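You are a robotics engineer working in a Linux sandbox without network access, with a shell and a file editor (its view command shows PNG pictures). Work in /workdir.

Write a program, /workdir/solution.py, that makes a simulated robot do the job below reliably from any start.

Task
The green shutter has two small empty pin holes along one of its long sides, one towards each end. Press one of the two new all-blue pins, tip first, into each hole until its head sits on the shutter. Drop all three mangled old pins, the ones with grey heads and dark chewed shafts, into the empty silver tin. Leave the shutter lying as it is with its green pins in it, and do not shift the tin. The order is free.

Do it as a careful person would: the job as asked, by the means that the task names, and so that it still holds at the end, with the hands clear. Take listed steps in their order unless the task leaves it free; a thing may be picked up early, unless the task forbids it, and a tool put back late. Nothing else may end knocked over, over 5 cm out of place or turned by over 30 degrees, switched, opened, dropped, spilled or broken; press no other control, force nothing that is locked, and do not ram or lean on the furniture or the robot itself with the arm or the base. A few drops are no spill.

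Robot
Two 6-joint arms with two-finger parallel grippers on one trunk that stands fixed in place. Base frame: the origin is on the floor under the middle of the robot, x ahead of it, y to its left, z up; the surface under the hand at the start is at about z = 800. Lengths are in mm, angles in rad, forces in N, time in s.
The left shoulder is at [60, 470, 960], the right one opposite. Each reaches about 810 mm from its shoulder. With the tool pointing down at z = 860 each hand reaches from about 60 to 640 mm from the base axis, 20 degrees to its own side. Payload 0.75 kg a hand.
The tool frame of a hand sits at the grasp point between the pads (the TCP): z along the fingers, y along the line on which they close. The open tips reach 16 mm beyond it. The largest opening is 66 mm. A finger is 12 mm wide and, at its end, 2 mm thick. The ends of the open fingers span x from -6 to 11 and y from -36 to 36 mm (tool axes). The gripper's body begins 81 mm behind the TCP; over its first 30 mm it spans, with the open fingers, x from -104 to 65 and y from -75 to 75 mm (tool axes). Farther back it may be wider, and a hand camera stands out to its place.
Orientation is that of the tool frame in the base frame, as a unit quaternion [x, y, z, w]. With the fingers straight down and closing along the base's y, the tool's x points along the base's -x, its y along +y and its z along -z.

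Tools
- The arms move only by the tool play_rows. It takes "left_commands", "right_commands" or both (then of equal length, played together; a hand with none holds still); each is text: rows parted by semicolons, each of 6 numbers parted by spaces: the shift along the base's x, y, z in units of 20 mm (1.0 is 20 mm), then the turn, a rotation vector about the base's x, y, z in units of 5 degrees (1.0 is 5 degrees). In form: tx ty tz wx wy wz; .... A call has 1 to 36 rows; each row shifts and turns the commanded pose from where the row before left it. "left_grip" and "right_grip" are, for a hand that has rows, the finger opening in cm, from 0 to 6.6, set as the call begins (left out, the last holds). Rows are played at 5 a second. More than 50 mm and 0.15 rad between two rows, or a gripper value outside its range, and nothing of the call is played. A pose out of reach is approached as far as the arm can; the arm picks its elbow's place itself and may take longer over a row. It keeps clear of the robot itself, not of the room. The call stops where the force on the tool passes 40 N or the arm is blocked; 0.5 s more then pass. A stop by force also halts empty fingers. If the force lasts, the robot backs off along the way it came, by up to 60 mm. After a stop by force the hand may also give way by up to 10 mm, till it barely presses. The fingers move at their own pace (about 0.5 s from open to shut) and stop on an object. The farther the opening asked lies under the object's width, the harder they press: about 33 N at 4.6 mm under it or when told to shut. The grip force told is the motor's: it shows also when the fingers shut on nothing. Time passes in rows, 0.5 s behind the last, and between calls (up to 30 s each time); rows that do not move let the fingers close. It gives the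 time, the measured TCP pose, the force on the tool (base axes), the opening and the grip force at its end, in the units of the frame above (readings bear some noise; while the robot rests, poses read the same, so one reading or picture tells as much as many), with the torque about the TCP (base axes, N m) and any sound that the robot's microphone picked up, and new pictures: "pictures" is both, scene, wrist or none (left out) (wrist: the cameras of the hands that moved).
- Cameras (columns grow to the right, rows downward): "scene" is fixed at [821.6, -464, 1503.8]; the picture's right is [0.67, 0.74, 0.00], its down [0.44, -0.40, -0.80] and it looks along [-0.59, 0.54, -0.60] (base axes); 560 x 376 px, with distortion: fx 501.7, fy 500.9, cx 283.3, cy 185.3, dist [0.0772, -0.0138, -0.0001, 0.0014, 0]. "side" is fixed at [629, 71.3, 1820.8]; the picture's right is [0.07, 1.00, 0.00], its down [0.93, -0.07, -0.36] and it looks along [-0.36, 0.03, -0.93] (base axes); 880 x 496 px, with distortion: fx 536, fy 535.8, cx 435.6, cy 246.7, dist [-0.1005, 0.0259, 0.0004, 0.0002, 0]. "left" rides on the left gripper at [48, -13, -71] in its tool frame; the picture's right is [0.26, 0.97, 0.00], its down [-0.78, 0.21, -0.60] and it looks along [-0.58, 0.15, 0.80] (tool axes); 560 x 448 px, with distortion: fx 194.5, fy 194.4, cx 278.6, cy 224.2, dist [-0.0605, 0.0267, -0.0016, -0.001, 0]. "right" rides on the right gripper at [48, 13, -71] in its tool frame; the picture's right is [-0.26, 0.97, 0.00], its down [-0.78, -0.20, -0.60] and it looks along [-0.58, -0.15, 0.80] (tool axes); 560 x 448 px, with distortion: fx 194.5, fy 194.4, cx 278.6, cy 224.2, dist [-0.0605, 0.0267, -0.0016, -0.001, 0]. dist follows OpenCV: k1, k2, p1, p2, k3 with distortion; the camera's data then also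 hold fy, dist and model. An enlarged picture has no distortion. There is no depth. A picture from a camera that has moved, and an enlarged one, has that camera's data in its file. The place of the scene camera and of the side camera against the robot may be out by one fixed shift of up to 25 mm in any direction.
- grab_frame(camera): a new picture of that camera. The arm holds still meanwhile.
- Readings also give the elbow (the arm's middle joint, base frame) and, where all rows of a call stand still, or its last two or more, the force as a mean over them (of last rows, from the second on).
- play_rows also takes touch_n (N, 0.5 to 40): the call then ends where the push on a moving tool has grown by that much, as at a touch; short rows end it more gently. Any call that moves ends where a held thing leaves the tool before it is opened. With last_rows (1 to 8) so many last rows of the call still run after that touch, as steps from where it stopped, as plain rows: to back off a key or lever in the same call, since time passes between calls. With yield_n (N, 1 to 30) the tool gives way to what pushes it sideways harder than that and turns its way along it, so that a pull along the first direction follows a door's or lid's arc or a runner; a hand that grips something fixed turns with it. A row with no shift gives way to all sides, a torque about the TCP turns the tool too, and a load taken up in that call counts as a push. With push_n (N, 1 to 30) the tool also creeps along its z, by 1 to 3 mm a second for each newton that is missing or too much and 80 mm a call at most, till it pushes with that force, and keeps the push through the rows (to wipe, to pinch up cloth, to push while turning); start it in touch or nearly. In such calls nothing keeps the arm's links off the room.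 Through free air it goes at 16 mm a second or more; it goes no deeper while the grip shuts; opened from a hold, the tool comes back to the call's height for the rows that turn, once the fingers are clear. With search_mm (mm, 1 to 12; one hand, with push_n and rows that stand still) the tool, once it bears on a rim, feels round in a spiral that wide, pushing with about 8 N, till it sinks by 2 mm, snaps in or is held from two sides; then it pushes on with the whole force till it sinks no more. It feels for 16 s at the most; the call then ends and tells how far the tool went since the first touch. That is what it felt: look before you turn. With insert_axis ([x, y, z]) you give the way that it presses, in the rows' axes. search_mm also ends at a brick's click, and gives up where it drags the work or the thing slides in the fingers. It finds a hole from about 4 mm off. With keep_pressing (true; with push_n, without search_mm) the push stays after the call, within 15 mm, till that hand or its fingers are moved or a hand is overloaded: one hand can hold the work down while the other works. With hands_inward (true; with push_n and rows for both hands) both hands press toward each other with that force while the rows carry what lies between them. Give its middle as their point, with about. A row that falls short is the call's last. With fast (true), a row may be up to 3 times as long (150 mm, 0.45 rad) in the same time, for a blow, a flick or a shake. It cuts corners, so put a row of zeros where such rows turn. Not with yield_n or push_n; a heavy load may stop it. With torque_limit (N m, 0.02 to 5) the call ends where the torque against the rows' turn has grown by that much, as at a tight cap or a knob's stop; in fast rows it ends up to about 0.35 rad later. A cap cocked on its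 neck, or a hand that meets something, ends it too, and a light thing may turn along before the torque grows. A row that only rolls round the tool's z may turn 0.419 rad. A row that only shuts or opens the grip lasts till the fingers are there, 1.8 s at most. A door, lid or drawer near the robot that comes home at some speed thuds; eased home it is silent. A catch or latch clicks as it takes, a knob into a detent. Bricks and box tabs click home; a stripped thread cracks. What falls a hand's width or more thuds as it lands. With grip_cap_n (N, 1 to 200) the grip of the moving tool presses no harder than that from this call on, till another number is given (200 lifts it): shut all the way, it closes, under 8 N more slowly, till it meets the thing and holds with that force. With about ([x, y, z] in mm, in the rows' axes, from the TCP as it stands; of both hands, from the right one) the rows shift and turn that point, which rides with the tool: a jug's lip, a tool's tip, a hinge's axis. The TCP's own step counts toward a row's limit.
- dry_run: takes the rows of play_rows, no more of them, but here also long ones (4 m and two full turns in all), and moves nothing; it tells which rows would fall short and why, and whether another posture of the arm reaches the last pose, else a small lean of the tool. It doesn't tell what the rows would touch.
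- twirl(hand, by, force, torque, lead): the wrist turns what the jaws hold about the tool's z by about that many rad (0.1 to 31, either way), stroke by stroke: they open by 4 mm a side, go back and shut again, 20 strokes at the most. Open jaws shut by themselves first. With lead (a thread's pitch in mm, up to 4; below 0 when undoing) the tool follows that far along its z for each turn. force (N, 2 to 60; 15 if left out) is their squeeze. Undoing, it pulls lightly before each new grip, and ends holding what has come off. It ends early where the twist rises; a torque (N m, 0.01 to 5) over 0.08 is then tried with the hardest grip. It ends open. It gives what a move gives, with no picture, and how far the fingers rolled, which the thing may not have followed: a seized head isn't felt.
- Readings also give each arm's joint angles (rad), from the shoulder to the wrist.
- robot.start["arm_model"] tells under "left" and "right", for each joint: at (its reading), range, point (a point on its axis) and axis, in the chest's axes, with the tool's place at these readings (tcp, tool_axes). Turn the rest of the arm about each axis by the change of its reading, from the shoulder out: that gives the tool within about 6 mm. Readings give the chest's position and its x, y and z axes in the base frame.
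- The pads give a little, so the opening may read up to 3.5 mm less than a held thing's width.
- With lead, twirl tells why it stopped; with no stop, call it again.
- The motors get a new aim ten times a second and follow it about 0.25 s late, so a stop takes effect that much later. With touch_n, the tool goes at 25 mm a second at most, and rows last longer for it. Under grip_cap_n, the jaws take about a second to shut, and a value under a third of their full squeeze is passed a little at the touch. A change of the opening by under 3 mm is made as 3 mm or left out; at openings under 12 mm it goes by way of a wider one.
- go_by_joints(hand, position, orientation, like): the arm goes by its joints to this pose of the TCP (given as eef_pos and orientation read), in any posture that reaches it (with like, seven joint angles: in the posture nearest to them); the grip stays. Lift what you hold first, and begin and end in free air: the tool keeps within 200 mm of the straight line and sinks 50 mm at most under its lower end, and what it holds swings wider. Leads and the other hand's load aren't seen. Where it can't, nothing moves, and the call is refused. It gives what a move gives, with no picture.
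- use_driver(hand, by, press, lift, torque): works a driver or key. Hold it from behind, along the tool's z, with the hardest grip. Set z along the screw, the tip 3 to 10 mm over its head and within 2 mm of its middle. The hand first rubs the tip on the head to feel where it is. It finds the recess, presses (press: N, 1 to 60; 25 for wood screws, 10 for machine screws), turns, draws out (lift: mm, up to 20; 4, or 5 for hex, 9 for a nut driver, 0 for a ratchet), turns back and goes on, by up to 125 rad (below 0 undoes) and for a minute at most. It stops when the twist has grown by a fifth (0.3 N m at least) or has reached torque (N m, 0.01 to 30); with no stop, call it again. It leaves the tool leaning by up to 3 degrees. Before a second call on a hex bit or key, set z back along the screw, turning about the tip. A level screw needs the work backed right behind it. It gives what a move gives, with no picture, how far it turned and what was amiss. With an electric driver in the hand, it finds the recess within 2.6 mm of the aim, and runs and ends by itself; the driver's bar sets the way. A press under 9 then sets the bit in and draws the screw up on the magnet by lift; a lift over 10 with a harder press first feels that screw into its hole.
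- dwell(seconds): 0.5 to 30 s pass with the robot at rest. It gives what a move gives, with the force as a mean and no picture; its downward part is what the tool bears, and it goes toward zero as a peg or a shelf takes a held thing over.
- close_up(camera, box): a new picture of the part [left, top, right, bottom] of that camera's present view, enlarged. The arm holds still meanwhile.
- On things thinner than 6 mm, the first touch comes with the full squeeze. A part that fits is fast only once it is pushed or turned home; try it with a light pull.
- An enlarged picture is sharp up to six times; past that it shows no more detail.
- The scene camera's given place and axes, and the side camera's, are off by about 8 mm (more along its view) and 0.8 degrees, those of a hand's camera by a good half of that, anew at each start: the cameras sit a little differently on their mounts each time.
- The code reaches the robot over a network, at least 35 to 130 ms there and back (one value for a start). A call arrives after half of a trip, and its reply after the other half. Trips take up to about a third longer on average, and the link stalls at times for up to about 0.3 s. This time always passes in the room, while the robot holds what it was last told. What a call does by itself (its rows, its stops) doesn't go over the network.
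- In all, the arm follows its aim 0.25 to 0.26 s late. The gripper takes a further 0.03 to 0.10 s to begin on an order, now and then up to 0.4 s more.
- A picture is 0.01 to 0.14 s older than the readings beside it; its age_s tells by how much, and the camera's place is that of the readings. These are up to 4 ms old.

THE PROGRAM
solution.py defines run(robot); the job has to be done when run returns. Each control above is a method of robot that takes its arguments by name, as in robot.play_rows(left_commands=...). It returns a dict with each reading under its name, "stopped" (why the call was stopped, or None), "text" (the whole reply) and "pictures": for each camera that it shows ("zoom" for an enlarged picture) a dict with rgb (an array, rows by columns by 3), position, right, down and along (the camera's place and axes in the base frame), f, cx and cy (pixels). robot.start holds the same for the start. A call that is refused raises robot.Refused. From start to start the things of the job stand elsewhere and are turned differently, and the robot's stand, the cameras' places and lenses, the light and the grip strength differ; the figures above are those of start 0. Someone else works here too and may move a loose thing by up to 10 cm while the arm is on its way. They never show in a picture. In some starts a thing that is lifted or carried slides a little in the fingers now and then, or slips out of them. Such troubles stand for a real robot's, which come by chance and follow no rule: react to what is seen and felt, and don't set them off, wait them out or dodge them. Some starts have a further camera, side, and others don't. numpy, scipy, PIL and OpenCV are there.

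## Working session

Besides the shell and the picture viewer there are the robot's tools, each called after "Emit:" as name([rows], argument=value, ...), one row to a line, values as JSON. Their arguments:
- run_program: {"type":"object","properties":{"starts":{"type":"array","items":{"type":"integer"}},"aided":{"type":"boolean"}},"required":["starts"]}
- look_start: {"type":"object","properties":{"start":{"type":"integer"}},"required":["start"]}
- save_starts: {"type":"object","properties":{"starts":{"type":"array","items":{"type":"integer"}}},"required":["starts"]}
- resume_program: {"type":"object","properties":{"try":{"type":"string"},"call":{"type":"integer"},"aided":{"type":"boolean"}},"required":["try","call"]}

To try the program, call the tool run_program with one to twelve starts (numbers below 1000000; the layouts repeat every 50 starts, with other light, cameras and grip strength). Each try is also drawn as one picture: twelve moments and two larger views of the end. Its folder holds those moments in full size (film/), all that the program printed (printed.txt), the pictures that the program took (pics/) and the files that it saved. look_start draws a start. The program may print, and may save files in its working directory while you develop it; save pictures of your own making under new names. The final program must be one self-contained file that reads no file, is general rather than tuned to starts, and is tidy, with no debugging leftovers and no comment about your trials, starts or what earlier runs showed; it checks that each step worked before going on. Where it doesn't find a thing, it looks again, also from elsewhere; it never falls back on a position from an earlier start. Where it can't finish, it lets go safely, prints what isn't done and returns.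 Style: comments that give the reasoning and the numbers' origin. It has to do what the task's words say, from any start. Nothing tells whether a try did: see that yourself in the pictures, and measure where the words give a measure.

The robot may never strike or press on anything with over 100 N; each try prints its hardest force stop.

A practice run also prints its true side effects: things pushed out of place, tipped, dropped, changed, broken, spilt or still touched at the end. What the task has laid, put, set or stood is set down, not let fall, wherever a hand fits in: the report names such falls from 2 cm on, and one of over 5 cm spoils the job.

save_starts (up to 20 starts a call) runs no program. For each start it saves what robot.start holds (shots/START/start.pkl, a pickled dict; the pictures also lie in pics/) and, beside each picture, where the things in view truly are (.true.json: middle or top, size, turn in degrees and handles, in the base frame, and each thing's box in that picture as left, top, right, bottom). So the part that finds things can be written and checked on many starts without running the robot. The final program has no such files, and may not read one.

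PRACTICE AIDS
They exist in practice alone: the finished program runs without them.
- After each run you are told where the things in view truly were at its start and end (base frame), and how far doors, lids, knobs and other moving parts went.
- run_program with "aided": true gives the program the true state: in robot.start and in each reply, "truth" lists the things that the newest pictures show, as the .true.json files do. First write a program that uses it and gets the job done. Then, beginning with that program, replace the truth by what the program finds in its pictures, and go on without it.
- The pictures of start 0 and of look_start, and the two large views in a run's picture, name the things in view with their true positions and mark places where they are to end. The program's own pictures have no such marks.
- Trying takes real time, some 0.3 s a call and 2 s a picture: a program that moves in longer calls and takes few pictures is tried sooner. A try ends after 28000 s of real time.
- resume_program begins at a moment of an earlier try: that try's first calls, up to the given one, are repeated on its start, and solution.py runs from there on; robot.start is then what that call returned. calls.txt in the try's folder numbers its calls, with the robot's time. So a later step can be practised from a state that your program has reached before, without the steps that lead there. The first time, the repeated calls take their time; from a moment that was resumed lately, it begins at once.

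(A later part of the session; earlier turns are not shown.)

Emit:
run_program(starts=[40,41,42,43,44,45,46,47,48,49], aided=false)

```text
start 40: the program ran to its end; ended at 522 s after 374 calls; force stops 0; side effects: none; picture: runs/032_start40/film.png
truly, at the start (base frame, mm): green shutter middle [650.0, 100.0, 876.0], turned 0.0 degrees; mangled pin middle [361.0, -6.0, 806.0], turned 0.0 degrees; scrap tin middle [347.0, 129.0, 837.0], turned 163.0 degrees; mangled pin middle [359.0, 334.0, 806.0], turned 0.0 degrees; mangled pin middle [360.0, -106.0, 806.0], turned 1.0 degrees; new shutter pin middle [360.0, -294.0, 807.0], turned 1.0 degrees; new shutter pin middle [360.0, 494.0, 807.0], turned -179.0 degrees
truly, at the end (base frame, mm): green shutter middle [650.0, 100.0, 876.0], turned 0.0 degrees; mangled pin middle [337.0, 145.0, 817.0], turned -66.0 degrees; scrap tin middle [347.0, 129.0, 837.0], turned 163.0 degrees; mangled pin middle [344.0, 137.0, 810.0], turned 9.0 degrees; mangled pin middle [370.0, 122.0, 810.0], turned 150.0 degrees; new shutter pin middle [483.0, 644.0, 855.0], turned -113.0 degrees; new shutter pin middle [483.0, -446.0, 855.0], turned -17.0 degrees
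truly, parts that move: top oak drawer slides from 0 (shut) to 396 (open) mm: 0 at the start, 0 to 0 on the way, 0 at the end; second oak drawer slides from 0 (shut) to 396 (open) mm: 0 at the start, 0 to 0 on the way, 0 at the end; left cupboard door turns from 0 (shut) to 100 (open) degrees: 0 at the start, 0 to 0 on the way, 0 at the end; right cupboard door turns from 0 (shut) to 100 (open) degrees: 0 at the start, 0 to 0 on the way, 0 at the end

start 41: the program ran to its end; ended at 616 s after 449 calls; force stops 0; side effects: none; picture: runs/032_start41/film.png
truly, at the start (base frame, mm): green shutter middle [650.0, 100.0, 876.0], turned 0.0 degrees; mangled pin middle [361.0, -6.0, 806.0], turned 0.0 degrees; scrap tin middle [387.0, 172.0, 837.0], turned -10.0 degrees; mangled pin middle [359.0, 334.0, 806.0], turned 0.0 degrees; mangled pin middle [360.0, -106.0, 806.0], turned 1.0 degrees; new shutter pin middle [360.0, -294.0, 807.0], turned 1.0 degrees; new shutter pin middle [360.0, 494.0, 807.0], turned -179.0 degrees
truly, at the end (base frame, mm): green shutter middle [650.0, 100.0, 876.0], turned 0.0 degrees; mangled pin middle [376.0, 150.0, 814.0], turned 58.0 degrees; scrap tin middle [387.0, 172.0, 837.0], turned -10.0 degrees; mangled pin middle [375.0, 172.0, 810.0], turned -161.0 degrees; mangled pin middle [389.0, 175.0, 810.0], turned -143.0 degrees; new shutter pin middle [483.0, 645.0, 855.0], turned -110.0 degrees; new shutter pin middle [483.0, -445.0, 855.0], turned -24.0 degrees
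truly, parts that move: top oak drawer slides from 0 (shut) to 396 (open) mm: 0 at the start, 0 to 0 on the way, 0 at the end; second oak drawer slides from 0 (shut) to 396 (open) mm: 0 at the start, 0 to 0 on the way, 0 at the end; left cupboard door turns from 0 (shut) to 100 (open) degrees: 0 at the start, 0 to 0 on the way, 0 at the end; right cupboard door turns from 0 (shut) to 100 (open) degrees: 0 at the start, 0 to 0 on the way, 0 at the end

start 42: the program ran to its end; ended at 594 s after 439 calls; force stops 0; side effects: none; picture: runs/032_start42/film.png
truly, at the start (base frame, mm): green shutter middle [600.0, 50.0, 876.0], turned 0.0 degrees; mangled pin middle [311.0, -56.0, 806.0], turned 0.0 degrees; scrap tin middle [316.0, 89.0, 837.0], turned -55.0 degrees; mangled pin middle [309.0, 284.0, 806.0], turned 0.0 degrees; mangled pin middle [310.0, -156.0, 806.0], turned 1.0 degrees; new shutter pin middle [310.0, -344.0, 807.0], turned 1.0 degrees; new shutter pin middle [310.0, 444.0, 807.0], turned -179.0 degrees
truly, at the end (base frame, mm): green shutter middle [600.0, 50.0, 876.0], turned 0.0 degrees; mangled pin middle [296.0, 85.0, 810.0], turned -162.0 degrees; scrap tin middle [316.0, 89.0, 837.0], turned -55.0 degrees; mangled pin middle [325.0, 84.0, 810.0], turned -5.0 degrees; mangled pin middle [330.0, 75.0, 816.0], turned -34.0 degrees; new shutter pin middle [433.0, 595.0, 855.0], turned -106.0 degrees; new shutter pin middle [434.0, -495.0, 855.0], turned -22.0 degrees; pine batten middle [600.0, 550.0, 832.0], turned -90.0 degrees; pine batten middle [600.0, -450.0, 832.0], turned -90.0 degrees; top oak drawer middle [502.0, -471.0, 702.0], slid to 0.0 (shut 0.0, open 396.0)
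truly, parts that move: top oak drawer slides from 0 (shut) to 396 (open) mm: 0 at the start, 0 to 0 on the way, 0 at the end; second oak drawer slides from 0 (shut) to 396 (open) mm: 0 at the start, 0 to 0 on the way, 0 at the end; left cupboard door turns from 0 (shut) to 100 (open) degrees: 0 at the start, 0 to 0 on the way, 0 at the end; right cupboard door turns from 0 (shut) to 100 (open) degrees: 0 at the start, 0 to 0 on the way, 0 at the end

start 43: the program ran to its end; ended at 541 s after 386 calls; force stops 0; side effects: none; picture: runs/032_start43/film.png
truly, at the start (base frame, mm): green shutter middle [650.0, 100.0, 876.0], turned 0.0 degrees; mangled pin middle [361.0, -6.0, 806.0], turned 0.0 degrees; scrap tin middle [362.0, 111.0, 837.0], turned -76.0 degrees; mangled pin middle [359.0, 334.0, 806.0], turned 0.0 degrees; mangled pin middle [360.0, -106.0, 806.0], turned 1.0 degrees; new shutter pin middle [360.0, -294.0, 807.0], turned 1.0 degrees; new shutter pin middle [360.0, 494.0, 807.0], turned -179.0 degrees
truly, at the end (base frame, mm): green shutter middle [648.0, 100.0, 876.0], turned 0.0 degrees; mangled pin middle [381.0, 98.0, 814.0], turned -34.0 degrees; scrap tin middle [362.0, 111.0, 837.0], turned -76.0 degrees; mangled pin middle [370.0, 132.0, 810.0], turned -120.0 degrees; mangled pin middle [353.0, 116.0, 812.0], turned -164.0 degrees; new shutter pin middle [482.0, 644.0, 855.0], turned 156.0 degrees; new shutter pin middle [481.0, -446.0, 855.0], turned -30.0 degrees
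truly, parts that move: top oak drawer slides from 0 (shut) to 396 (open) mm: 0 at the start, 0 to 0 on the way, 0 at the end; second oak drawer slides from 0 (shut) to 396 (open) mm: 0 at the start, 0 to 0 on the way, 0 at the end; left cupboard door turns from 0 (shut) to 100 (open) degrees: 0 at the start, 0 to 0 on the way, 0 at the end; right cupboard door turns from 0 (shut) to 100 (open) degrees: 0 at the start, 0 to 0 on the way, 0 at the end
Setback: pin has moved

start 44: the program ran to its end; ended at 575 s after 424 calls; force stops 0; side effects: none; picture: runs/032_start44/film.png
truly, at the start (base frame, mm): green shutter middle [600.0, 50.0, 876.0], turned 0.0 degrees; mangled pin middle [311.0, -56.0, 806.0], turned 0.0 degrees; scrap tin middle [311.0, 67.0, 837.0], turned 69.0 degrees; mangled pin middle [309.0, 284.0, 806.0], turned 0.0 degrees; mangled pin middle [310.0, -156.0, 806.0], turned 1.0 degrees; new shutter pin middle [310.0, -344.0, 807.0], turned 1.0 degrees; new shutter pin middle [310.0, 444.0, 807.0], turned -179.0 degrees
truly, at the end (base frame, mm): green shutter middle [600.0, 50.0, 876.0], turned 0.0 degrees; mangled pin middle [304.0, 68.0, 817.0], turned -63.0 degrees; scrap tin middle [311.0, 67.0, 837.0], turned 69.0 degrees; mangled pin middle [302.0, 64.0, 810.0], turned 32.0 degrees; mangled pin middle [312.0, 98.0, 852.0], turned -176.0 degrees; new shutter pin middle [433.0, 595.0, 855.0], turned -113.0 degrees; new shutter pin middle [432.0, -495.0, 855.0], turned -33.0 degrees; pine batten middle [600.0, 550.0, 832.0], turned -90.0 degrees; pine batten middle [600.0, -450.0, 832.0], turned -90.0 degrees
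truly, parts that move: top oak drawer slides from 0 (shut) to 396 (open) mm: 0 at the start, 0 to 0 on the way, 0 at the end; second oak drawer slides from 0 (shut) to 396 (open) mm: 0 at the start, 0 to 0 on the way, 0 at the end; left cupboard door turns from 0 (shut) to 100 (open) degrees: 0 at the start, 0 to 0 on the way, 0 at the end; right cupboard door turns from 0 (shut) to 100 (open) degrees: 0 at the start, 0 to 0 on the way, 0 at the end

start 45: the program ran to its end; ended at 492 s after 362 calls; force stops 0; side effects: none; picture: runs/032_start45/film.png
truly, at the start (base frame, mm): green shutter middle [600.0, 100.0, 876.0], turned 0.0 degrees; mangled pin middle [311.0, -6.0, 806.0], turned 0.0 degrees; scrap tin middle [313.0, 187.0, 837.0], turned 110.0 degrees; mangled pin middle [309.0, 334.0, 806.0], turned 0.0 degrees; mangled pin middle [310.0, -106.0, 806.0], turned 1.0 degrees; new shutter pin middle [310.0, 494.0, 807.0], turned -179.0 degrees; new shutter pin middle [310.0, -294.0, 807.0], turned 1.0 degrees; pine batten middle [600.0, 600.0, 832.0], turned -90.0 degrees
truly, at the end (base frame, mm): green shutter middle [601.0, 101.0, 876.0], turned 0.0 degrees; mangled pin middle [325.0, 177.0, 810.0], turned -6.0 degrees; scrap tin middle [313.0, 187.0, 837.0], turned 110.0 degrees; mangled pin middle [291.0, 178.0, 810.0], turned -178.0 degrees; mangled pin middle [335.0, 175.0, 813.0], turned -61.0 degrees; new shutter pin middle [433.0, 645.0, 855.0], turned -117.0 degrees; new shutter pin middle [435.0, -445.0, 855.0], turned -16.0 degrees; pine batten middle [600.0, 600.0, 832.0], turned -90.0 degrees
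truly, parts that move: top oak drawer slides from 0 (shut) to 396 (open) mm: 0 at the start, 0 to 0 on the way, 0 at the end; second oak drawer slides from 0 (shut) to 396 (open) mm: 0 at the start, 0 to 0 on the way, 0 at the end; left cupboard door turns from 0 (shut) to 100 (open) degrees: 0 at the start, 0 to 0 on the way, 0 at the end; right cupboard door turns from 0 (shut) to 100 (open) degrees: 0 at the start, 0 to 0 on the way, 0 at the end

start 46: the program ran to its end; ended at 660 s after 507 calls; force stops 0; side effects: none; picture: runs/032_start46/film.png
truly, at the start (base frame, mm): green shutter middle [650.0, 100.0, 876.0], turned 0.0 degrees; mangled pin middle [361.0, -6.0, 806.0], turned 0.0 degrees; scrap tin middle [366.0, 135.0, 837.0], turned 104.0 degrees; mangled pin middle [359.0, 334.0, 806.0], turned 0.0 degrees; mangled pin middle [360.0, -106.0, 806.0], turned 1.0 degrees; new shutter pin middle [360.0, 494.0, 807.0], turned -179.0 degrees; new shutter pin middle [360.0, -294.0, 807.0], turned 1.0 degrees
truly, at the end (base frame, mm): green shutter middle [651.0, 100.0, 876.0], turned 0.0 degrees; mangled pin middle [382.0, 118.0, 815.0], turned -58.0 degrees; scrap tin middle [366.0, 135.0, 837.0], turned 104.0 degrees; mangled pin middle [373.0, 128.0, 810.0], turned -167.0 degrees; mangled pin middle [379.0, 129.0, 816.0], turned -58.0 degrees; new shutter pin middle [484.0, 645.0, 855.0], turned -145.0 degrees; new shutter pin middle [485.0, -445.0, 855.0], turned -19.0 degrees
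truly, parts that move: top oak drawer slides from 0 (shut) to 396 (open) mm: 0 at the start, 0 to 0 on the way, 0 at the end; second oak drawer slides from 0 (shut) to 396 (open) mm: 0 at the start, 0 to 0 on the way, 0 at the end; left cupboard door turns from 0 (shut) to 100 (open) degrees: 0 at the start, 0 to 0 on the way, 0 at the end; right cupboard door turns from 0 (shut) to 100 (open) degrees: 0 at the start, 0 to 0 on the way, 0 at the end

start 47: the program ran to its end; ended at 513 s after 362 calls; force stops 0; side effects: none; picture: runs/032_start47/film.png
truly, at the start (base frame, mm): green shutter middle [600.0, 100.0, 876.0], turned 0.0 degrees; mangled pin middle [311.0, -6.0, 806.0], turned 0.0 degrees; scrap tin middle [296.0, 139.0, 837.0], turned 1.0 degrees; mangled pin middle [309.0, 334.0, 806.0], turned 0.0 degrees; mangled pin middle [310.0, -106.0, 806.0], turned 1.0 degrees; new shutter pin middle [310.0, -294.0, 807.0], turned 1.0 degrees; new shutter pin middle [310.0, 494.0, 807.0], turned -179.0 degrees
truly, at the end (base frame, mm): green shutter middle [602.0, 101.0, 876.0], turned 0.0 degrees; mangled pin middle [312.0, 118.0, 813.0], turned 118.0 degrees; scrap tin middle [296.0, 139.0, 837.0], turned 1.0 degrees; mangled pin middle [304.0, 138.0, 810.0], turned -110.0 degrees; mangled pin middle [286.0, 134.0, 816.0], turned 155.0 degrees; new shutter pin middle [433.0, 645.0, 855.0], turned -106.0 degrees; new shutter pin middle [437.0, -445.0, 855.0], turned -19.0 degrees; pine batten middle [600.0, 600.0, 832.0], turned -90.0 degrees
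truly, parts that move: top oak drawer slides from 0 (shut) to 396 (open) mm: 0 at the start, 0 to 0 on the way, 0 at the end; second oak drawer slides from 0 (shut) to 396 (open) mm: 0 at the start, 0 to 0 on the way, 0 at the end; left cupboard door turns from 0 (shut) to 100 (open) degrees: 0 at the start, 0 to 0 on the way, 0 at the end; right cupboard door turns from 0 (shut) to 100 (open) degrees: 0 at the start, 0 to 0 on the way, 0 at the end

start 48: the program ran to its end; ended at 543 s after 408 calls; force stops 0; side effects: none; picture: runs/032_start48/film.png
truly, at the start (base frame, mm): green shutter middle [600.0, 100.0, 876.0], turned 0.0 degrees; mangled pin middle [311.0, -6.0, 806.0], turned 0.0 degrees; scrap tin middle [318.0, 111.0, 837.0], turned -81.0 degrees; mangled pin middle [309.0, 334.0, 806.0], turned 0.0 degrees; mangled pin middle [310.0, -106.0, 806.0], turned 1.0 degrees; new shutter pin middle [310.0, -294.0, 807.0], turned 1.0 degrees; new shutter pin middle [310.0, 494.0, 807.0], turned -179.0 degrees
truly, at the end (base frame, mm): green shutter middle [600.0, 100.0, 876.0], turned 0.0 degrees; mangled pin middle [315.0, 109.0, 813.0], turned 153.0 degrees; scrap tin middle [318.0, 111.0, 837.0], turned -81.0 degrees; mangled pin middle [327.0, 123.0, 810.0], turned -137.0 degrees; mangled pin middle [298.0, 125.0, 812.0], turned 141.0 degrees; new shutter pin middle [433.0, 644.0, 855.0], turned -111.0 degrees; new shutter pin middle [432.0, -446.0, 855.0], turned -16.0 degrees; pine batten middle [600.0, 600.0, 832.0], turned -90.0 degrees
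truly, parts that move: top oak drawer slides from 0 (shut) to 396 (open) mm: 0 at the start, 0 to 0 on the way, 0 at the end; second oak drawer slides from 0 (shut) to 396 (open) mm: 0 at the start, 0 to 0 on the way, 0 at the end; left cupboard door turns from 0 (shut) to 100 (open) degrees: 0 at the start, 0 to 0 on the way, 0 at the end; right cupboard door turns from 0 (shut) to 100 (open) degrees: 0 at the start, 0 to 0 on the way, 0 at the end
Setback: pin has moved

start 49: the program ran to its end; ended at 494 s after 355 calls; force stops 0; side effects: none; picture: runs/032_start49/film.png
truly, at the start (base frame, mm): green shutter middle [600.0, 100.0, 876.0], turned 0.0 degrees; mangled pin middle [311.0, -6.0, 806.0], turned 0.0 degrees; scrap tin middle [309.0, 198.0, 837.0], turned -39.0 degrees; mangled pin middle [309.0, 334.0, 806.0], turned 0.0 degrees; mangled pin middle [310.0, -106.0, 806.0], turned 1.0 degrees; new shutter pin middle [310.0, 494.0, 807.0], turned -179.0 degrees; new shutter pin middle [310.0, -294.0, 807.0], turned 1.0 degrees
truly, at the end (base frame, mm): green shutter middle [599.0, 100.0, 876.0], turned 0.0 degrees; mangled pin middle [305.0, 185.0, 810.0], turned -125.0 degrees; scrap tin middle [309.0, 198.0, 837.0], turned -39.0 degrees; mangled pin middle [325.0, 209.0, 810.0], turned 34.0 degrees; mangled pin middle [304.0, 199.0, 810.0], turned -114.0 degrees; new shutter pin middle [433.0, 645.0, 855.0], turned -113.0 degrees; new shutter pin middle [432.0, -445.0, 855.0], turned -26.0 degrees; pine batten middle [600.0, 600.0, 832.0], turned -90.0 degrees
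truly, parts that move: top oak drawer slides from 0 (shut) to 396 (open) mm: 0 at the start, 0 to 0 on the way, 0 at the end; second oak drawer slides from 0 (shut) to 396 (open) mm: 0 at the start, 0 to 0 on the way, 0 at the end; left cupboard door turns from 0 (shut) to 100 (open) degrees: 0 at the start, 0 to 0 on the way, 0 at the end; right cupboard door turns from 0 (shut) to 100 (open) degrees: 0 at the start, 0 to 0 on the way, 0 at the end
```

View /workdir/runs/032_start44/film.png

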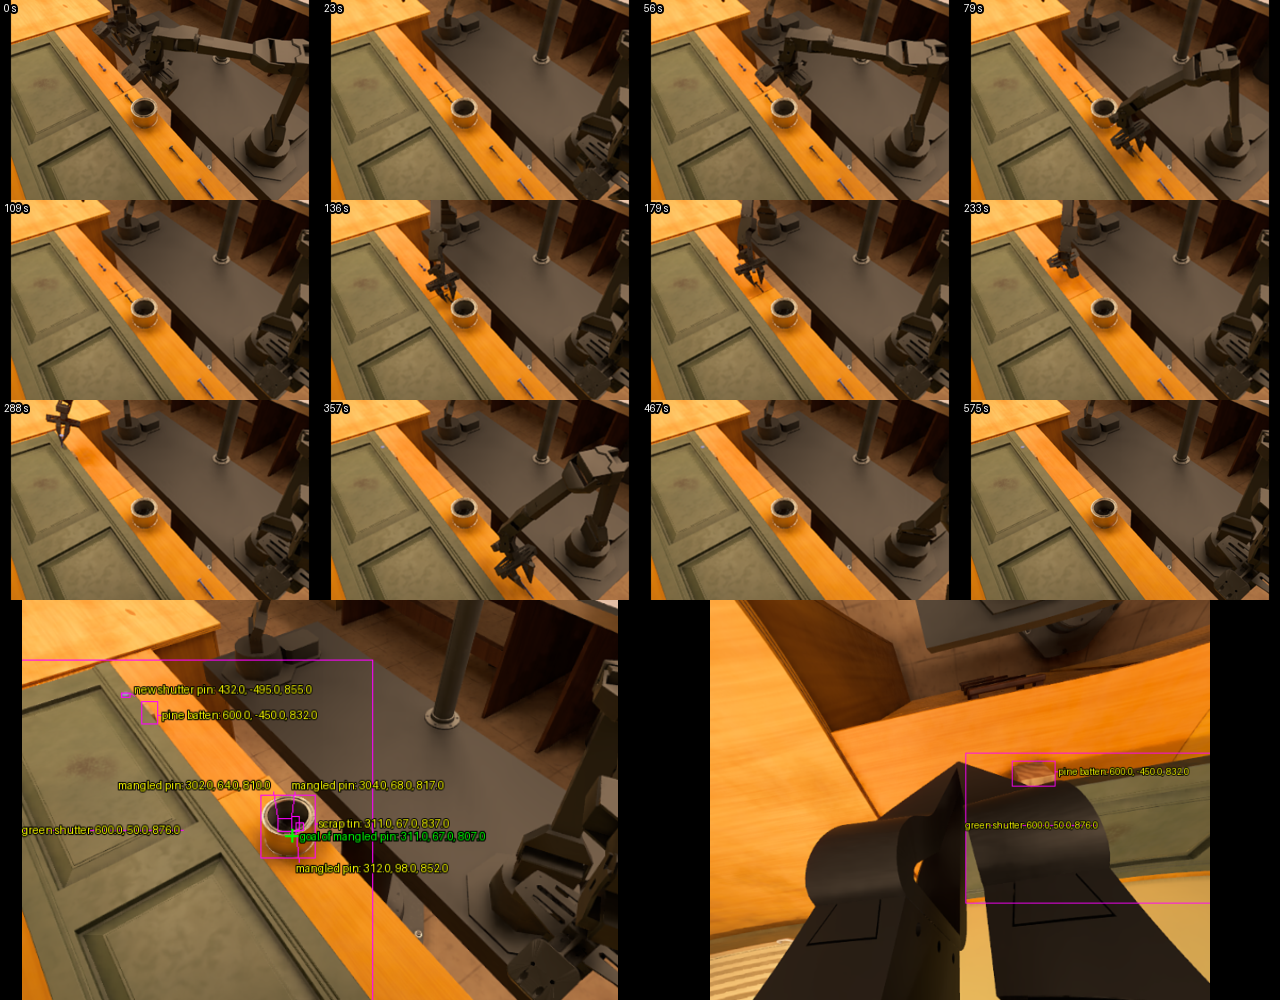

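```bash
cd /workdir && for s in 40 41 42 43 44 45 46 47 48 49; do echo "== $s"; cat runs/032_start$s/printed.txt; done; ls runs/032_start44/film runs/032_start44/pics | grep -v json | tr '\n' ' '; echo; sed -n 1,220p runs/032_start44/calls.txt | cut -c1-150
```

```text
== 40
== 41
== 42
== 43
Setback: pin has moved
== 44
== 45
== 46
== 47
== 48
Setback: pin has moved
== 49
runs/032_start44/film: 00_0s.png 01_23s.png 02_56s.png 03_79s.png 04_109s.png 05_136s.png 06_179s.png 07_233s.png 08_288s.png 09_357s.png 10_467s.png 11_575s.png  runs/032_start44/pics: 000_left.png 000_right.png 000_scene.png 000_side.png 006_zoom.png 008_zoom.png 010_zoom.png 011_zoom.png 014_zoom.png 015_zoom.png 020_zoom.png 022_zoom.png 025_zoom.png 026_zoom.png 028_zoom.png 031_zoom.png 032_zoom.png 034_zoom.png 035_zoom.png 038_zoom.png 039_zoom.png 043_zoom.png 044_zoom.png 047_zoom.png 048_zoom.png 051_zoom.png 053_zoom.png 081_zoom.png 093_zoom.png 095_zoom.png 125_zoom.png 136_zoom.png 138_zoom.png 165_zoom.png 174_zoom.png 176_zoom.png 205_zoom.png 206_zoom.png 207_zoom.png 209_zoom.png 222_zoom.png 229_zoom.png 231_zoom.png 240_zoom.png 257_zoom.png 259_zoom.png 284_zoom.png 286_zoom.png 313_zoom.png 314_zoom.png 315_zoom.png 317_zoom.png 331_zoom.png 338_zoom.png 340_zoom.png 353_zoom.png 359_zoom.png 368_zoom.png 376_zoom.png 384_zoom.png 401_zoom.png 403_zoom.png 431_zoom.png 432_zoom.png 434_zoom.png 435_zoom.png 439_zoom.png 440_zoom.png 442_zoom.png 443_zoom.png 445_zoom.png 446_zoom.png 448_zoom.png 449_zoom.png 451_zoom.png 452_zoom.png 456_zoom.png 457_zoom.png 459_zoom.png 460_zoom.png 462_zoom.png 463_zoom.png 465_zoom.png 466_zoom.png 468_zoom.png 469_zoom.png 
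1 6.0 s play_rows
2 7.3 s play_rows
3 12.5 s play_rows
4 12.6 s close_up
5 13.5 s play_rows
6 13.6 s close_up
7 15.1 s play_rows
8 15.2 s close_up
9 15.2 s close_up
10 17.9 s play_rows
11 18.0 s close_up
12 18.1 s close_up
13 21.9 s play_rows
14 23.2 s play_rows
15 25.8 s play_rows
16 25.8 s close_up
17 26.8 s play_rows
18 26.8 s close_up
19 28.4 s play_rows
20 28.5 s close_up
21 28.5 s close_up
22 31.2 s play_rows
23 31.3 s close_up
24 33.6 s play_rows
25 33.7 s close_up
26 33.8 s close_up
27 37.1 s play_rows
28 37.2 s close_up
29 37.2 s close_up
30 41.5 s play_rows
31 41.6 s close_up
32 41.6 s close_up
33 48.5 s play_rows
34 51.2 s play_rows
35 51.3 s close_up
36 51.4 s close_up
37 55.6 s play_rows
38 55.7 s close_up
39 55.7 s close_up
40 61.8 s play_rows
41 61.8 s close_up
42 63.4 s play_rows
43 63.5 s close_up
44 65.3 s play_rows
45 66.7 s play_rows
46 67.8 s play_rows
47 69.0 s play_rows
48 70.1 s play_rows
49 71.3 s play_rows
50 72.5 s play_rows
51 73.6 s play_rows
52 74.8 s play_rows
53 75.9 s play_rows
54 77.1 s play_rows
55 78.2 s play_rows
56 79.3 s play_rows
57 80.5 s play_rows
58 81.7 s play_rows
59 82.8 s play_rows
60 83.8 s play_rows
61 84.7 s play_rows
62 85.7 s play_rows
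63 87.2 s play_rows
64 89.4 s play_rows
65 93.0 s play_rows
66 93.0 s close_up
67 94.4 s play_rows
68 95.5 s play_rows
69 96.5 s play_rows
70 98.2 s play_rows
71 100.6 s play_rows
72 102.8 s play_rows
73 109.1 s play_rows
74 115.0 s play_rows
75 115.1 s close_up
76 116.7 s play_rows
77 116.8 s close_up
78 118.7 s play_rows
79 120.0 s play_rows
80 121.0 s play_rows
81 122.1 s play_rows
82 123.2 s play_rows
83 124.4 s play_rows
84 125.6 s play_rows
85 126.7 s play_rows
86 127.9 s play_rows
87 129.0 s play_rows
88 130.2 s play_rows
89 131.3 s play_rows
90 132.5 s play_rows
91 133.6 s play_rows
92 134.8 s play_rows
93 136.0 s play_rows
94 136.9 s play_rows
95 137.9 s play_rows
96 138.8 s play_rows
97 139.8 s play_rows
98 141.7 s play_rows
99 143.9 s play_rows
100 151.7 s play_rows
101 153.0 s play_rows
102 153.1 s close_up
103 154.4 s play_rows
104 155.4 s play_rows
105 156.3 s play_rows
106 158.1 s play_rows
107 159.7 s play_rows
108 161.8 s play_rows
109 169.7 s play_rows
110 170.9 s play_rows
111 170.9 s close_up
112 172.6 s play_rows
113 172.6 s close_up
114 174.6 s play_rows
115 176.0 s play_rows
116 177.1 s play_rows
117 178.3 s play_rows
118 179.5 s play_rows
119 180.7 s play_rows
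120 181.8 s play_rows
121 183.0 s play_rows
122 184.2 s play_rows
123 185.3 s play_rows
124 186.4 s play_rows
125 187.6 s play_rows
126 188.8 s play_rows
127 189.9 s play_rows
128 191.1 s play_rows
129 192.2 s play_rows
130 193.2 s play_rows
131 194.1 s play_rows
132 195.1 s play_rows
133 196.6 s play_rows
134 198.8 s play_rows
135 206.6 s play_rows
136 207.9 s play_rows
137 208.0 s close_up
138 209.6 s play_rows
139 210.5 s play_rows
140 211.5 s play_rows
141 213.2 s play_rows
142 214.8 s play_rows
143 216.9 s play_rows
144 221.3 s play_rows
145 221.3 s close_up
146 223.0 s play_rows
147 223.0 s close_up
148 224.9 s play_rows
149 226.2 s play_rows
150 227.2 s play_rows
151 228.4 s play_rows
152 229.5 s play_rows
153 230.7 s play_rows
154 231.8 s play_rows
155 233.0 s play_rows
156 234.1 s play_rows
157 235.3 s play_rows
158 236.4 s play_rows
159 237.6 s play_rows
160 238.7 s play_rows
161 239.9 s play_rows
162 241.0 s play_rows
163 242.2 s play_rows
164 243.4 s play_rows
165 244.5 s play_rows
166 245.5 s play_rows
167 246.4 s play_rows
168 247.4 s play_rows
169 248.9 s play_rows
170 251.1 s play_rows
171 257.6 s play_rows
172 258.6 s play_rows
173 258.7 s close_up
174 258.7 s close_up
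175 258.8 s close_up
176 260.4 s play_rows
177 260.5 s close_up
178 261.4 s play_rows
179 263.0 s play_rows
180 264.1 s play_rows
181 265.3 s play_rows
182 266.4 s play_rows
183 267.6 s play_rows
184 268.7 s play_rows
185 269.9 s play_rows
186 271.1 s play_rows
187 272.2 s play_rows
188 273.4 s play_rows
189 273.4 s close_up
190 274.6 s play_rows
191 275.7 s play_rows
192 276.9 s play_rows
193 278.0 s play_rows
194 279.2 s play_rows
195 280.3 s play_rows
196 280.4 s close_up
197 282.2 s play_rows
198 282.2 s close_up
199 283.2 s play_rows
200 284.1 s play_rows
201 285.1 s play_rows
202 286.1 s play_rows
203 287.0 s play_rows
204 288.2 s play_rows
205 289.3 s play_rows
206 289.4 s close_up
207 291.7 s play_rows
208 294.1 s play_rows
209 295.2 s play_rows
210 296.4 s play_rows
211 297.6 s play_rows
212 298.7 s play_rows
213 299.9 s play_rows
214 301.0 s play_rows
215 302.2 s play_rows
216 303.3 s play_rows
217 304.5 s play_rows
218 305.4 s play_rows
219 307.0 s play_rows
220 309.1 s play_rows
```

```bash
cd /workdir && sed -n 420,900p solution.py
```

```text
    return eye if residue[0] < 1 else None


def find_tip(view, expected):
    """The place nearest to `expected` on the sight line to the held new pin's point, both in
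    tool axes. None if no pin ends within some 15 mm of there."""
    origin = view.p + view.R @ expected
    sight = unit(origin - view.position)
    aside = unit(np.cross(sight, view.R @ (expected - PAD)))
    ahead = np.cross(aside, sight)
    cell = 0.1
    along, across = np.arange(-220, 201) * cell, np.arange(-140, 141) * cell
    points = grid(origin, ahead, aside, along, across)
    rgb, seen = view.sample(points, blur=1)
    blue = ndimage.binary_opening(blueness(rgb) > BLUE, iterations=2) & seen
    rows = np.nonzero(blue.sum(axis=1) * cell > 2)[0]
    if len(rows) * cell < 8:
        return None
    end = rows[-1]
    middle = int(np.median(np.nonzero(blue[max(end - 60, 0):end])[1]))
    # The cone mirrors its surroundings, so it shows only as a departure from the smooth ground.
    window = np.s_[max(end - 30, 0):end + 90, max(middle - 60, 0):middle + 61]
    patch = rgb[window]
    if patch.shape[:2] != (120, 121):
        return None
    s, y = (np.indices(patch.shape[:2]) - np.array([30, 60])[:, None, None]) * cell
    terms = np.stack([np.ones_like(s), s, y, s * s, s * y, y * y], axis=-1)
    free = (s + np.abs(y) > 5) & (s > -1)
    ground = free
    for _ in range(3):
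        smooth = terms @ np.linalg.lstsq(terms[ground], patch[ground], rcond=None)[0]
        departure = np.linalg.norm(patch - smooth, axis=2)
        noise = np.median(departure[free])
        ground = free & (departure < 2 * noise)
    s, y = (np.indices((41, 41)) - 20) * cell
    cone = contrast_template(np.abs(y) < -0.67 * s, np.hypot(s, y) < 2)     # 34 degrees a side
    strength = np.percentile(departure[30:45, 50:71], 30)
    # The point lies 1.7 to 3.3 mm beyond the last blue rib, and within 1.4 mm of the ribs' middle.
    row, column = best_match(np.clip(departure, 2 * noise, max(strength, 4 * noise))[27:84, 26:95], cone) + [55, 60]
    apex = points[window][0, 0] + cell * (row * ahead + column * aside)
    return (apex - view.p) @ view.R


# ---------------------------------------------------------------- the arm

def box_points(xs, ys, zs, spacing=25):
    ticks = [np.linspace(low, high, int((high - low) / spacing) + 2) for low, high in (xs, ys, zs)]
    return np.stack(np.meshgrid(*ticks), axis=-1).reshape(-1, 3)


# The hand's outline in tool axes: finger rail, camera, the box opposite it, wrist, and the
# fingers, which widen from their tips, at the opening that takes a pin.
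HAND = np.vstack([box_points((-32, 32), (-76, 76), (-105, -74)),
                  box_points((32, 68), (-25, 25), (-92, -66)),
                  box_points((-104, -32), (-28, 28), (-140, -96)),
                  box_points((-42, 42), (-42, 42), (-240, -105), 42),
                  box_points((-28, 28), (-38, 38), (-56, -44)),
                  box_points((-17, 17), (-32, 32), (-32, -30)),
                  box_points((-13, 13), (-26, 26), (-17, -15))])
# The middle of that part of a hand camera's picture which the fingers leave free.
GAZE = unit([-0.12, 0, 1])


class Arm:
    """One arm with its camera. `p` and `R` are the pose as read, `aim_p` and `aim_R` as commanded."""

    def __init__(self, robot, name):
        start = robot.start
        self.robot, self.name, self.side = robot, name, 1 if name == "left" else -1
        self.chain = Chain(start["arm_model"][name], np.array(start["chest position"]),
                           np.array(start["chest axes"]))
        self.skew = np.eye(3)                               # the true tool axes in the read ones
        self.read(start)
        self.aim_p, self.aim_R = self.p, self.R
        self.lens = start["pictures"][name]
        self.eye = (self.lens["position"] - self.p) @ self.R    # the camera in tool axes
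        self.eye_axes = np.array([self.lens[k] for k in ("right", "down", "along")]) @ self.R
        self.pin = self.grasp = None                        # the pin that it holds, and how
        self.sounds = ""
        self.parked = False

    def read(self, reply):
        name = self.name
        self.p = np.array(reply[name + "_eef_pos"], float)
        self.R = Rotation.from_quat(reply[name + "_orientation"]).as_matrix() @ self.skew
        self.q = np.array(reply[name + "_joint angles"])[self.chain.used]
        self.force = np.array(reply.get(name + "_mean force", reply[name + "_force"]))
        self.gap = reply[name + "_finger_gap"]

    def point(self, in_tool):
        return self.p + np.asarray(in_tool, float) @ self.R.T

    def jacobian(self):
        return self.chain.forward(self.q)[2]

    def play(self, rows, grip=None):
        """Play rows of (shift, rotation vector), 36 to a call. A stop, by force or because the
        held pin has left the fingers, resets the command to the pose read."""
        options = {} if grip is None else {self.name + "_grip": grip / 10}
        self.parked = False
        for first in range(0, len(rows), 36):
            part = np.array(rows[first:first + 36])
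            units = part / ([20] * 3 + [5 * DEG] * 3)
            options[self.name + "_commands"] = ";".join(" ".join(f"{v:.5f}" for v in row) for row in units)
            try:
                reply = self.robot.play_rows(**options)
            except self.robot.Refused as refusal:
                raise Setback(str(refusal)) from refusal
            self.read(reply)
            self.sounds += str(reply.get("heard") or "")
            for row in part:
                self.aim_p, self.aim_R = self.aim_p + row[:3], turn(row[3:]) @ self.aim_R
            if reply["stopped"]:
                self.aim_p, self.aim_R = self.p, self.R
                raise Setback(reply["stopped"])

    def step(self, shift, rotation=(0, 0, 0), pace=20, grip=None):
        """A straight move at `pace` mm a row, and a row of rest to come to a stand."""
        count = int(max(np.linalg.norm(shift) / pace, np.linalg.norm(rotation) / 0.1)) + 1
        self.play([np.r_[shift, rotation] / count] * count + [np.zeros(6)], grip)

    def grip(self, opening):
        self.play([np.zeros(6)] * 4, grip=opening)

    def settle(self, p, R, within=2.0, tries=4):
        """Bring the reading to a pose; the command has to lead it by the joints' friction."""
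        for _ in range(tries):
            shift, rotation = p - self.p, rotvec(R @ self.R.T)
            if np.linalg.norm(shift) < within and np.linalg.norm(rotation) < 1.5 * DEG:
                return
            self.step(shift, rotation, pace=12)

    def look(self, box):
        picture = self.robot.close_up(camera=self.name, box=[int(v) for v in box])["pictures"]["zoom"]
        view = View(picture, self)
        return view

    def frame(self, point, radius):
        """The part of the picture that holds a ball round a point; a sixth is as sharp as it gets."""
        rows, columns = self.lens["rgb"].shape[:2]
        wide = View(self.lens, self)
        uv = wide.pixel(point + radius * np.vstack([wide.axes, -wide.axes]))
        half = np.clip(np.max(np.ptp(uv, axis=0) / [columns, rows]) / 2, 1 / 12, 1 / 2) * np.array([columns, rows])
        middle = np.clip((uv.min(axis=0) + uv.max(axis=0)) / 2, half, [columns, rows] - half)
        return np.r_[middle - half, middle + half]

    def look_at(self, point, radius):
        return self.look(self.frame(point, radius))

    def place_to_see(self, point, R, distance):
        """Where the tool, turned as R, has a point in the middle of its free view."""
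        return point - R @ (self.eye + distance * GAZE)

    def set_skew(self, skew):
        change = self.skew.T @ skew
        self.skew, self.R, self.aim_R = skew, self.R @ change, self.aim_R @ change
        self.chain.tool = self.chain.tool @ change

    def set_level(self, point, normal):
        """Correct the tool's tilt by a face that is level but was seen with this normal.
        Returns the corrected place of a point seen with it."""
        righting = turn(np.cross(normal, Z))
        self.set_skew(self.skew @ self.R.T @ righting @ self.R)
        return self.p + righting @ (point - self.p)

    def reaches(self, *poses):
        return all(self.chain.inverse(p, R, spare=0.2) is not None for p, R in poses)

    def feel_down(self, point, lowest, row=(0, 0, -1, 0, 0, 0)):
        """Lower a point of the tool in steps of 2 mm till it bears on something (True) or is down
        at `lowest` (False). The arm also stalls in free air while it takes up its friction, but
        then the force reads no higher than while it sinks, which is 5 to 9 N."""
        heights, friction = [np.inf, self.point(point)[2]], 6.5
        for _ in range(60):     # the longest descent and the slack before it take about 45
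            if heights[-1] <= lowest:
                return False
            self.play([np.array(row), np.array(row), np.zeros(6)])
            heights.append(self.point(point)[2])
            sunk, push = heights[-2] - heights[-1], self.force[2] - friction
            if (push > 2 and heights[-3] - heights[-1] < 1) or (push > 5 and sunk < 0.5) or push > 15:
                return True
            if sunk > 1.5:
                friction = np.clip(self.force[2], friction, 9)
        self.held_back()

    def held_back(self):
        """Rows that would meet the robot's body are left out without a stop."""
        self.aim_p, self.aim_R = self.p, self.R
        raise Setback("the arm does not follow")

    def outline(self, p, R):
        ends = PAD + np.outer([-1, 1], self.grasp.axis() * PIN_LENGTH / 2) if self.grasp else PAD
        return p + np.vstack([HAND, FINGERTIP, ends]) @ R.T

    def travel(self, p, R, room, margin=35):
        """Go to a pose through free air, `margin` above all that is known to stand there.

        The tool turns as it would if the joints went evenly from posture to posture, which
        keeps the wrist off its limits. The way is straight in plan where the arm can do that.
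        """
        start, goal = self.chain.inverse(self.aim_p, self.aim_R), self.chain.inverse(p, R)
        if goal is None:
            raise Setback("out of reach")
        start = self.q if start is None else start
        shares = np.linspace(0, 1, 25)
        swing = [self.chain.forward(start + s * (goal - start))[:2] for s in shares]
        straight = [(self.aim_p + s * (p - self.aim_p), axes) for s, (_, axes) in zip(shares, swing)]
        for way in (straight, swing):
            need = np.array([max(0, margin - room.clearance(self.outline(*pose))) for pose in way])
            # Rise before an obstacle and sink only after the last one.
            need = ndimage.maximum_filter1d(need, 3)
            lift = np.minimum(np.maximum.accumulate(need), np.maximum.accumulate(need[::-1])[::-1])
            way = [(place + up * Z, axes) for (place, axes), up in zip(way, lift)]
            postures = [self.chain.inverse(*pose) for pose in way[1:]]
            if all(q is not None for q in postures) and np.abs(np.diff(postures, axis=0)).max() < 1:
                break
        else:
            raise Setback("no way there")
        way = [(self.aim_p, self.aim_R)] + way + [(p, R)]
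        places, axes = np.array([pose[0] for pose in way]), [pose[1] for pose in way]
        turns = [rotvec(b @ a.T) for a, b in zip(axes, axes[1:])]
        # At most 30 mm and 0.11 rad a row, of the 50 and 0.15 allowed; less at both ends.
        lengths = np.linalg.norm(np.diff(places, axis=0), axis=1)
        cost = np.maximum(lengths / 20, np.linalg.norm(turns, axis=1) / 0.075)
        marks = np.r_[0, np.cumsum(cost + 1e-6)]
        s = np.linspace(0, 1, int(marks[-1]) + 3)
        at = np.interp((3 * s ** 2 - 2 * s ** 3) * marks[-1], marks, np.arange(len(way)))
        poses = []
        for x in at:
            k = min(int(x), len(turns) - 1)
            poses.append((places[k] + (x - k) * (places[k + 1] - places[k]), turn((x - k) * turns[k]) @ axes[k]))
        rows = [np.r_[b[0] - a[0], rotvec(b[1] @ a[1].T)] for a, b in zip(poses, poses[1:])]
        self.play(rows + [np.zeros(6)])
        if np.linalg.norm(self.aim_p - self.p) > 45:    # friction accounts for half of that at most
            self.held_back()


# ---------------------------------------------------------------- the room and the choice of moves

# What the arms keep clear of by themselves, as dry_run tells it: their stand and their posts.
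STAND_FRONT, STAND_TOP, POST_RADIUS = 195.0, 835.0, 95.0
TIN_SIGHT = 165                 # the whole rim shows from here, and a pin that slips falls in
OPENING = 32.0                  # clears a pin's head by 7 mm a side
GRASP_FROM_HEAD = 37.0          # nearer the head, the widening fingers would pinch its rim
NEW_PIN_LEANS = (35 * DEG, 31 * DEG)    # more would bring the hand's box down on other pins
OLD_PIN_LEANS = (20 * DEG, 35 * DEG, 10 * DEG, 28 * DEG, 0)
YAWS = np.array([0, 10, -10, 22, -22, 34, -34, 46, -46]) * DEG  # turn the rail off the shutter


class Room:
    """What is known of the worktop."""

    def __init__(self, shoulders):
        self.shoulders = shoulders
        self.holes = {}     # by the name of the arm on their side
        self.tin, self.tin_score = None, 0
        self.pins = []

    def middle(self):
        """y of the shutter's middle."""
        return np.mean([hole[1] for hole in self.holes.values()])

    def edge(self, y):
        """x of the shutter's near edge."""
        if len(self.holes) < 2:
            return -np.inf
        left, right = self.holes["left"], self.holes["right"]
        return right[0] + (left[0] - right[0]) * (y - right[1]) / (left[1] - right[1]) - HOLE_TO_EDGE

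    def clearance(self, points, but=None, margin=10):
        """Least height of points over what stands under them or within `margin` of there."""
        beyond = points[:, 0] - self.edge(points[:, 1]) + margin
        # The battens, 64 mm wide and 45 mm inside the holes, stand out from under the shutter.
        at_batten = sum(np.abs(points[:, 1] - hole[1] + 45 * np.sign(hole[1])) < 32 + margin
                        for hole in self.holes.values())
        height = np.select([beyond > 0, (beyond > -12) & (at_batten > 0)], [SHUTTER_TOP, SHUTTER_TOP - 25], TABLE)
        height = np.maximum(height, STAND_TOP * (points[:, 0] < STAND_FRONT + margin))
        for shoulder in self.shoulders:
            at_post = np.linalg.norm(level(points - shoulder), axis=1) < POST_RADIUS + margin
            height = np.maximum(height, shoulder[2] * at_post)
        if self.tin is None:
            return (points[:, 2] - np.maximum(height, TIN_TOP)).min()
        radius = np.linalg.norm(level(points - self.tin), axis=1)
        height = np.maximum(height, TIN_TOP * (radius < TIN_OUTER + margin))
        for pin in self.pins:
            if pin is not but:
                near = (np.abs((points - pin.middle) @ pin.way) < PIN_LENGTH / 2 + margin) & (
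                    np.abs((points - pin.middle) @ np.cross(Z, pin.way)) < HEAD_RADIUS + margin)
                height = np.maximum(height, near * (pin.floor + 2 * HEAD_RADIUS))
        return (points[:, 2] - height).min()

    def note_tin(self, centre, score):
        """The clearest sighting counts. A whole rim scores 0.7, half of one 0.35, other things under 0.25."""
        if score > max(0.28, self.tin_score) and centre[0] < self.edge(centre[1]):
            self.tin, self.tin_score = centre, score
            self.pins = [pin for pin in self.pins if self.may_lie(pin)]

    def may_lie(self, pin):
        """Whether a pin can be where it was seen, and isn't in the tin."""
        beyond = pin.middle[0] - self.edge(pin.middle[1])
        in_tin = self.tin is not None and np.linalg.norm(level(pin.middle - self.tin)) < TIN_OUTER
        return not in_tin and (beyond > -10 if pin.floor > TABLE else beyond < 40)

    def note_pins(self, pins):
        """Enter sightings. The two arms may place one pin some 30 mm apart; of two such sightings
        the one from nearer by counts."""
        for pin in filter(self.may_lie, pins):
            same = [old for old in self.pins if np.linalg.norm(level(old.middle - pin.middle)) < 45]
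            if all(pin.distance < old.distance for old in same):
                self.pins = [old for old in self.pins if old not in same] + [pin]


@dataclass
class Grasp:
    """A hold across a pin's shaft, with the camera towards its tip (sense 1) or its head (-1).
    With a yaw the hand comes down turned, and the closing pads turn the pin square to them."""
    arm: Arm
    sense: int
    lean: float
    yaw: float

    def pose(self, pin):
        R = leaning(self.sense * turn(self.yaw * Z) @ pin.way, self.lean)
        return pin.at(GRASP_FROM_HEAD) - R @ PAD, R

    def squared(self):
        return replace(self, yaw=0)

    def axis(self):
        """The held pin's direction on the camera's side, in tool axes."""
        angle = self.lean + self.sense * PIN_SLOPE
        return np.array([np.cos(angle), 0, np.sin(angle)])

    def possible(self, pin, room):
        p, R = self.pose(pin)
        look = self.arm.place_to_see(pin.middle, R, 200)
        return (self.arm.reaches((p, R), (p + 50 * Z, R), (look, R))
                and min(room.clearance(place + HAND @ R.T, but=pin) for place in (p, look)) > 8)


def plan_drop(grasp, room):
    """The pose that hangs a pin, held so, best over the tin, as (merit, offset from the rim's
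    centre, tool axes); None if the arm has none. The tin slides at a touch, so only the pin's end
    dips in and the hand stays over the rim. A slope of 47 degrees passes the rim by 10 mm all
    round; a much steeper pin may stay standing, and would then be higher than the rim."""
    arm, best = grasp.arm, None
    outward = bearing(room.tin - arm.chain.shoulder)
    for swing in np.arange(-90, 91, 15) * DEG:
        for pitch in np.arange(0, 51, 5) * DEG:
            R = leaning(-compass(outward + swing), -pitch)
            slope = np.arcsin(-(R @ grasp.axis())[2]) / DEG
            for height in (24, 30):
                offset = height * Z - R @ PAD
                merit = -abs(slope - 47) - height - 3 * abs(swing)
                if not 42 < slope < 62 or (best and merit <= best[0]):
                    break
                if room.clearance(room.tin + offset + HAND @ R.T) > 10:
                    if arm.reaches((room.tin + offset, R), (room.tin + offset + 60 * Z, R),
                                   (arm.place_to_see(room.tin, R, TIN_SIGHT), R)):
                        best = merit, offset, R
                    break
    return best


def holds_on(pin, arms, leans, senses, room):
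    """The possible holds on a pin, each with the least yaw that it needs. The nearer arm, the
    first leans and a small yaw go first; the costs are in mm of reach."""
    found = []
    for arm in arms:
        reach = np.linalg.norm(level(pin.middle - arm.chain.shoulder))
        for rank, lean in enumerate(leans):
            for sense in senses:
                turned = (Grasp(arm, sense, lean, yaw) for yaw in YAWS)
                grasp = next((grasp for grasp in turned if grasp.possible(pin, room)), None)
                if grasp:
                    found.append((reach + 40 * rank - 10 * sense + 3 * abs(grasp.yaw) / DEG, grasp))
    return [grasp for _, grasp in sorted(found, key=lambda entry: entry[0])]


def grasps_for(pin, arms, room):
    """The holds from which one of these arms can finish with a pin. A new pin's tip has to be
    on the camera's side."""
    if pin.new:
        return holds_on(pin, arms, NEW_PIN_LEANS, (1,), room)
    return [grasp for grasp in holds_on(pin, arms, OLD_PIN_LEANS, (1, -1), room) if plan_drop(grasp, room)]


def free_places(pin, room):
    """Ways to lay a pin along the clear strip before the shutter, the nearest first. 100 mm from
    the edge leave room for the hand's rail, which stands out by 76."""
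    places = []
    for y in np.arange(room.holes["right"][1] + 120, room.holes["left"][1] - 120, 20):
        middle = np.array([room.edge(y) - 100, y, TABLE + 7])
        patch = middle + box_points((-20, 20), (-50, 50), (0, 0), 10)
        if room.clearance(patch, but=pin) > 0 and np.linalg.norm(level(middle - room.tin)) > 120:
            places += [replace(pin, middle=middle, way=way, floor=TABLE, distance=np.inf) for way in (Y, -Y)]
    return sorted(places, key=lambda place: np.linalg.norm(place.middle - pin.middle))


def plan_relay(pin, arms, finishers, room):
    """A hold on an awkward pin and a place to lay it from which it can be finished."""
    holds = holds_on(pin, arms, sorted(OLD_PIN_LEANS), (1, -1), room)
    for place in free_places(pin, room) if holds else []:
        grasp = next((grasp for grasp in holds if grasp.squared().possible(place, room)), None)
        if grasp and grasps_for(place, finishers, room):
            return grasp, place
    return None, None



# ---------------------------------------------------------------- the steps of the job

DOWN = leaning(-X, 0)


def park(arm, room):
    """Up and out to the arm's own side, clear of the work and of the other arm."""
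    if not arm.parked:
        arm.travel(np.array([260, 580 * arm.side, 1060.0]), DOWN, room)
        arm.parked = True


def hover(arm, room, point, R, distance):
    arm.travel(arm.place_to_see(point, R, distance), R, room)


def wide_views(arm):
    """The upper half of the camera's picture, which the fingers leave free, in two enlargements."""
    rows, columns = arm.lens["rgb"].shape[:2]
    return [arm.look([left * columns, 0, (left + 0.56) * columns, 0.56 * rows]) for left in (0, 0.44)]


def calibrate_eye(arm):
    """Learn how the camera sits on its mount. Of pictures from several places the brightest
    counts in each pixel, which leaves the dark fingers and no dark line behind them."""
    box = arm.frame(arm.point(FINGERTIP), 42)
    view = arm.look(box)
    for shift in ([17, 0, 0], [11, -19 * arm.side, 0], [23, -13 * arm.side, 0], [15, -25 * arm.side, 0]):
        arm.step(np.array(shift, float))
        view.rgb = np.maximum(view.rgb, arm.look(box).rgb)
        eye = find_eye(view)
        if eye is not None:
            arm.eye = eye
            return


def measure_hole(arm, near, radius):
    """Centre and normal of the empty hole near a point, or None."""
    view = arm.look_at(near, radius)
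    spots = find_holes(view, near, 2 * radius)
    # A hole that the pin partly covers isn't found as a spot, but can still be fitted.
    found = fit_hole(view, spots[0] if spots else near)
    # The readings are never 12 degrees out; such a spot is no hole in a level top.
    return found if found and found[1][2] > np.cos(12 * DEG) else None


def locate_hole(arm, room):
    """Find the hole on an arm's side, and learn by it how the tool is tilted."""
    arm.travel(np.array([400, 580 * arm.side, SHUTTER_TOP + 170]), DOWN, room)
    calibrate_eye(arm)
    # Look-outs over all that the arm can reach of the shutter's end; their views overlap by half.
    for x, y in ((440, 540), (440, 400), (440, 680), (540, 540), (350, 540), (540, 400), (540, 680)):
        above = np.array([x, y * arm.side, SHUTTER_TOP])
        arm.travel(above + 170 * Z, DOWN, room)
        for spot in [spot for view in wide_views(arm) for spot in find_holes(view, above, 280)]:
            # From the side, at 45 degrees, the hole's outline shows a tilt best.
            p = spot + [-15, -105 * arm.side, 110] - DOWN @ arm.eye
            if spot[1] * arm.side < 0 or not arm.reaches((p, DOWN)):
                continue
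            arm.travel(p, DOWN, room)
            found = measure_hole(arm, spot, 45)
            found = found and measure_hole(arm, found[0], 18)
            if found and abs(found[0][2] - SHUTTER_TOP) < 25:
                room.holes[arm.name] = arm.set_level(*found)
                return
    raise Setback("no hole found")


def survey(arm, room, stations):
    """Look down from above these (distance before the shutter's edge, y) for pins and the tin."""
    for before, y in stations:
```

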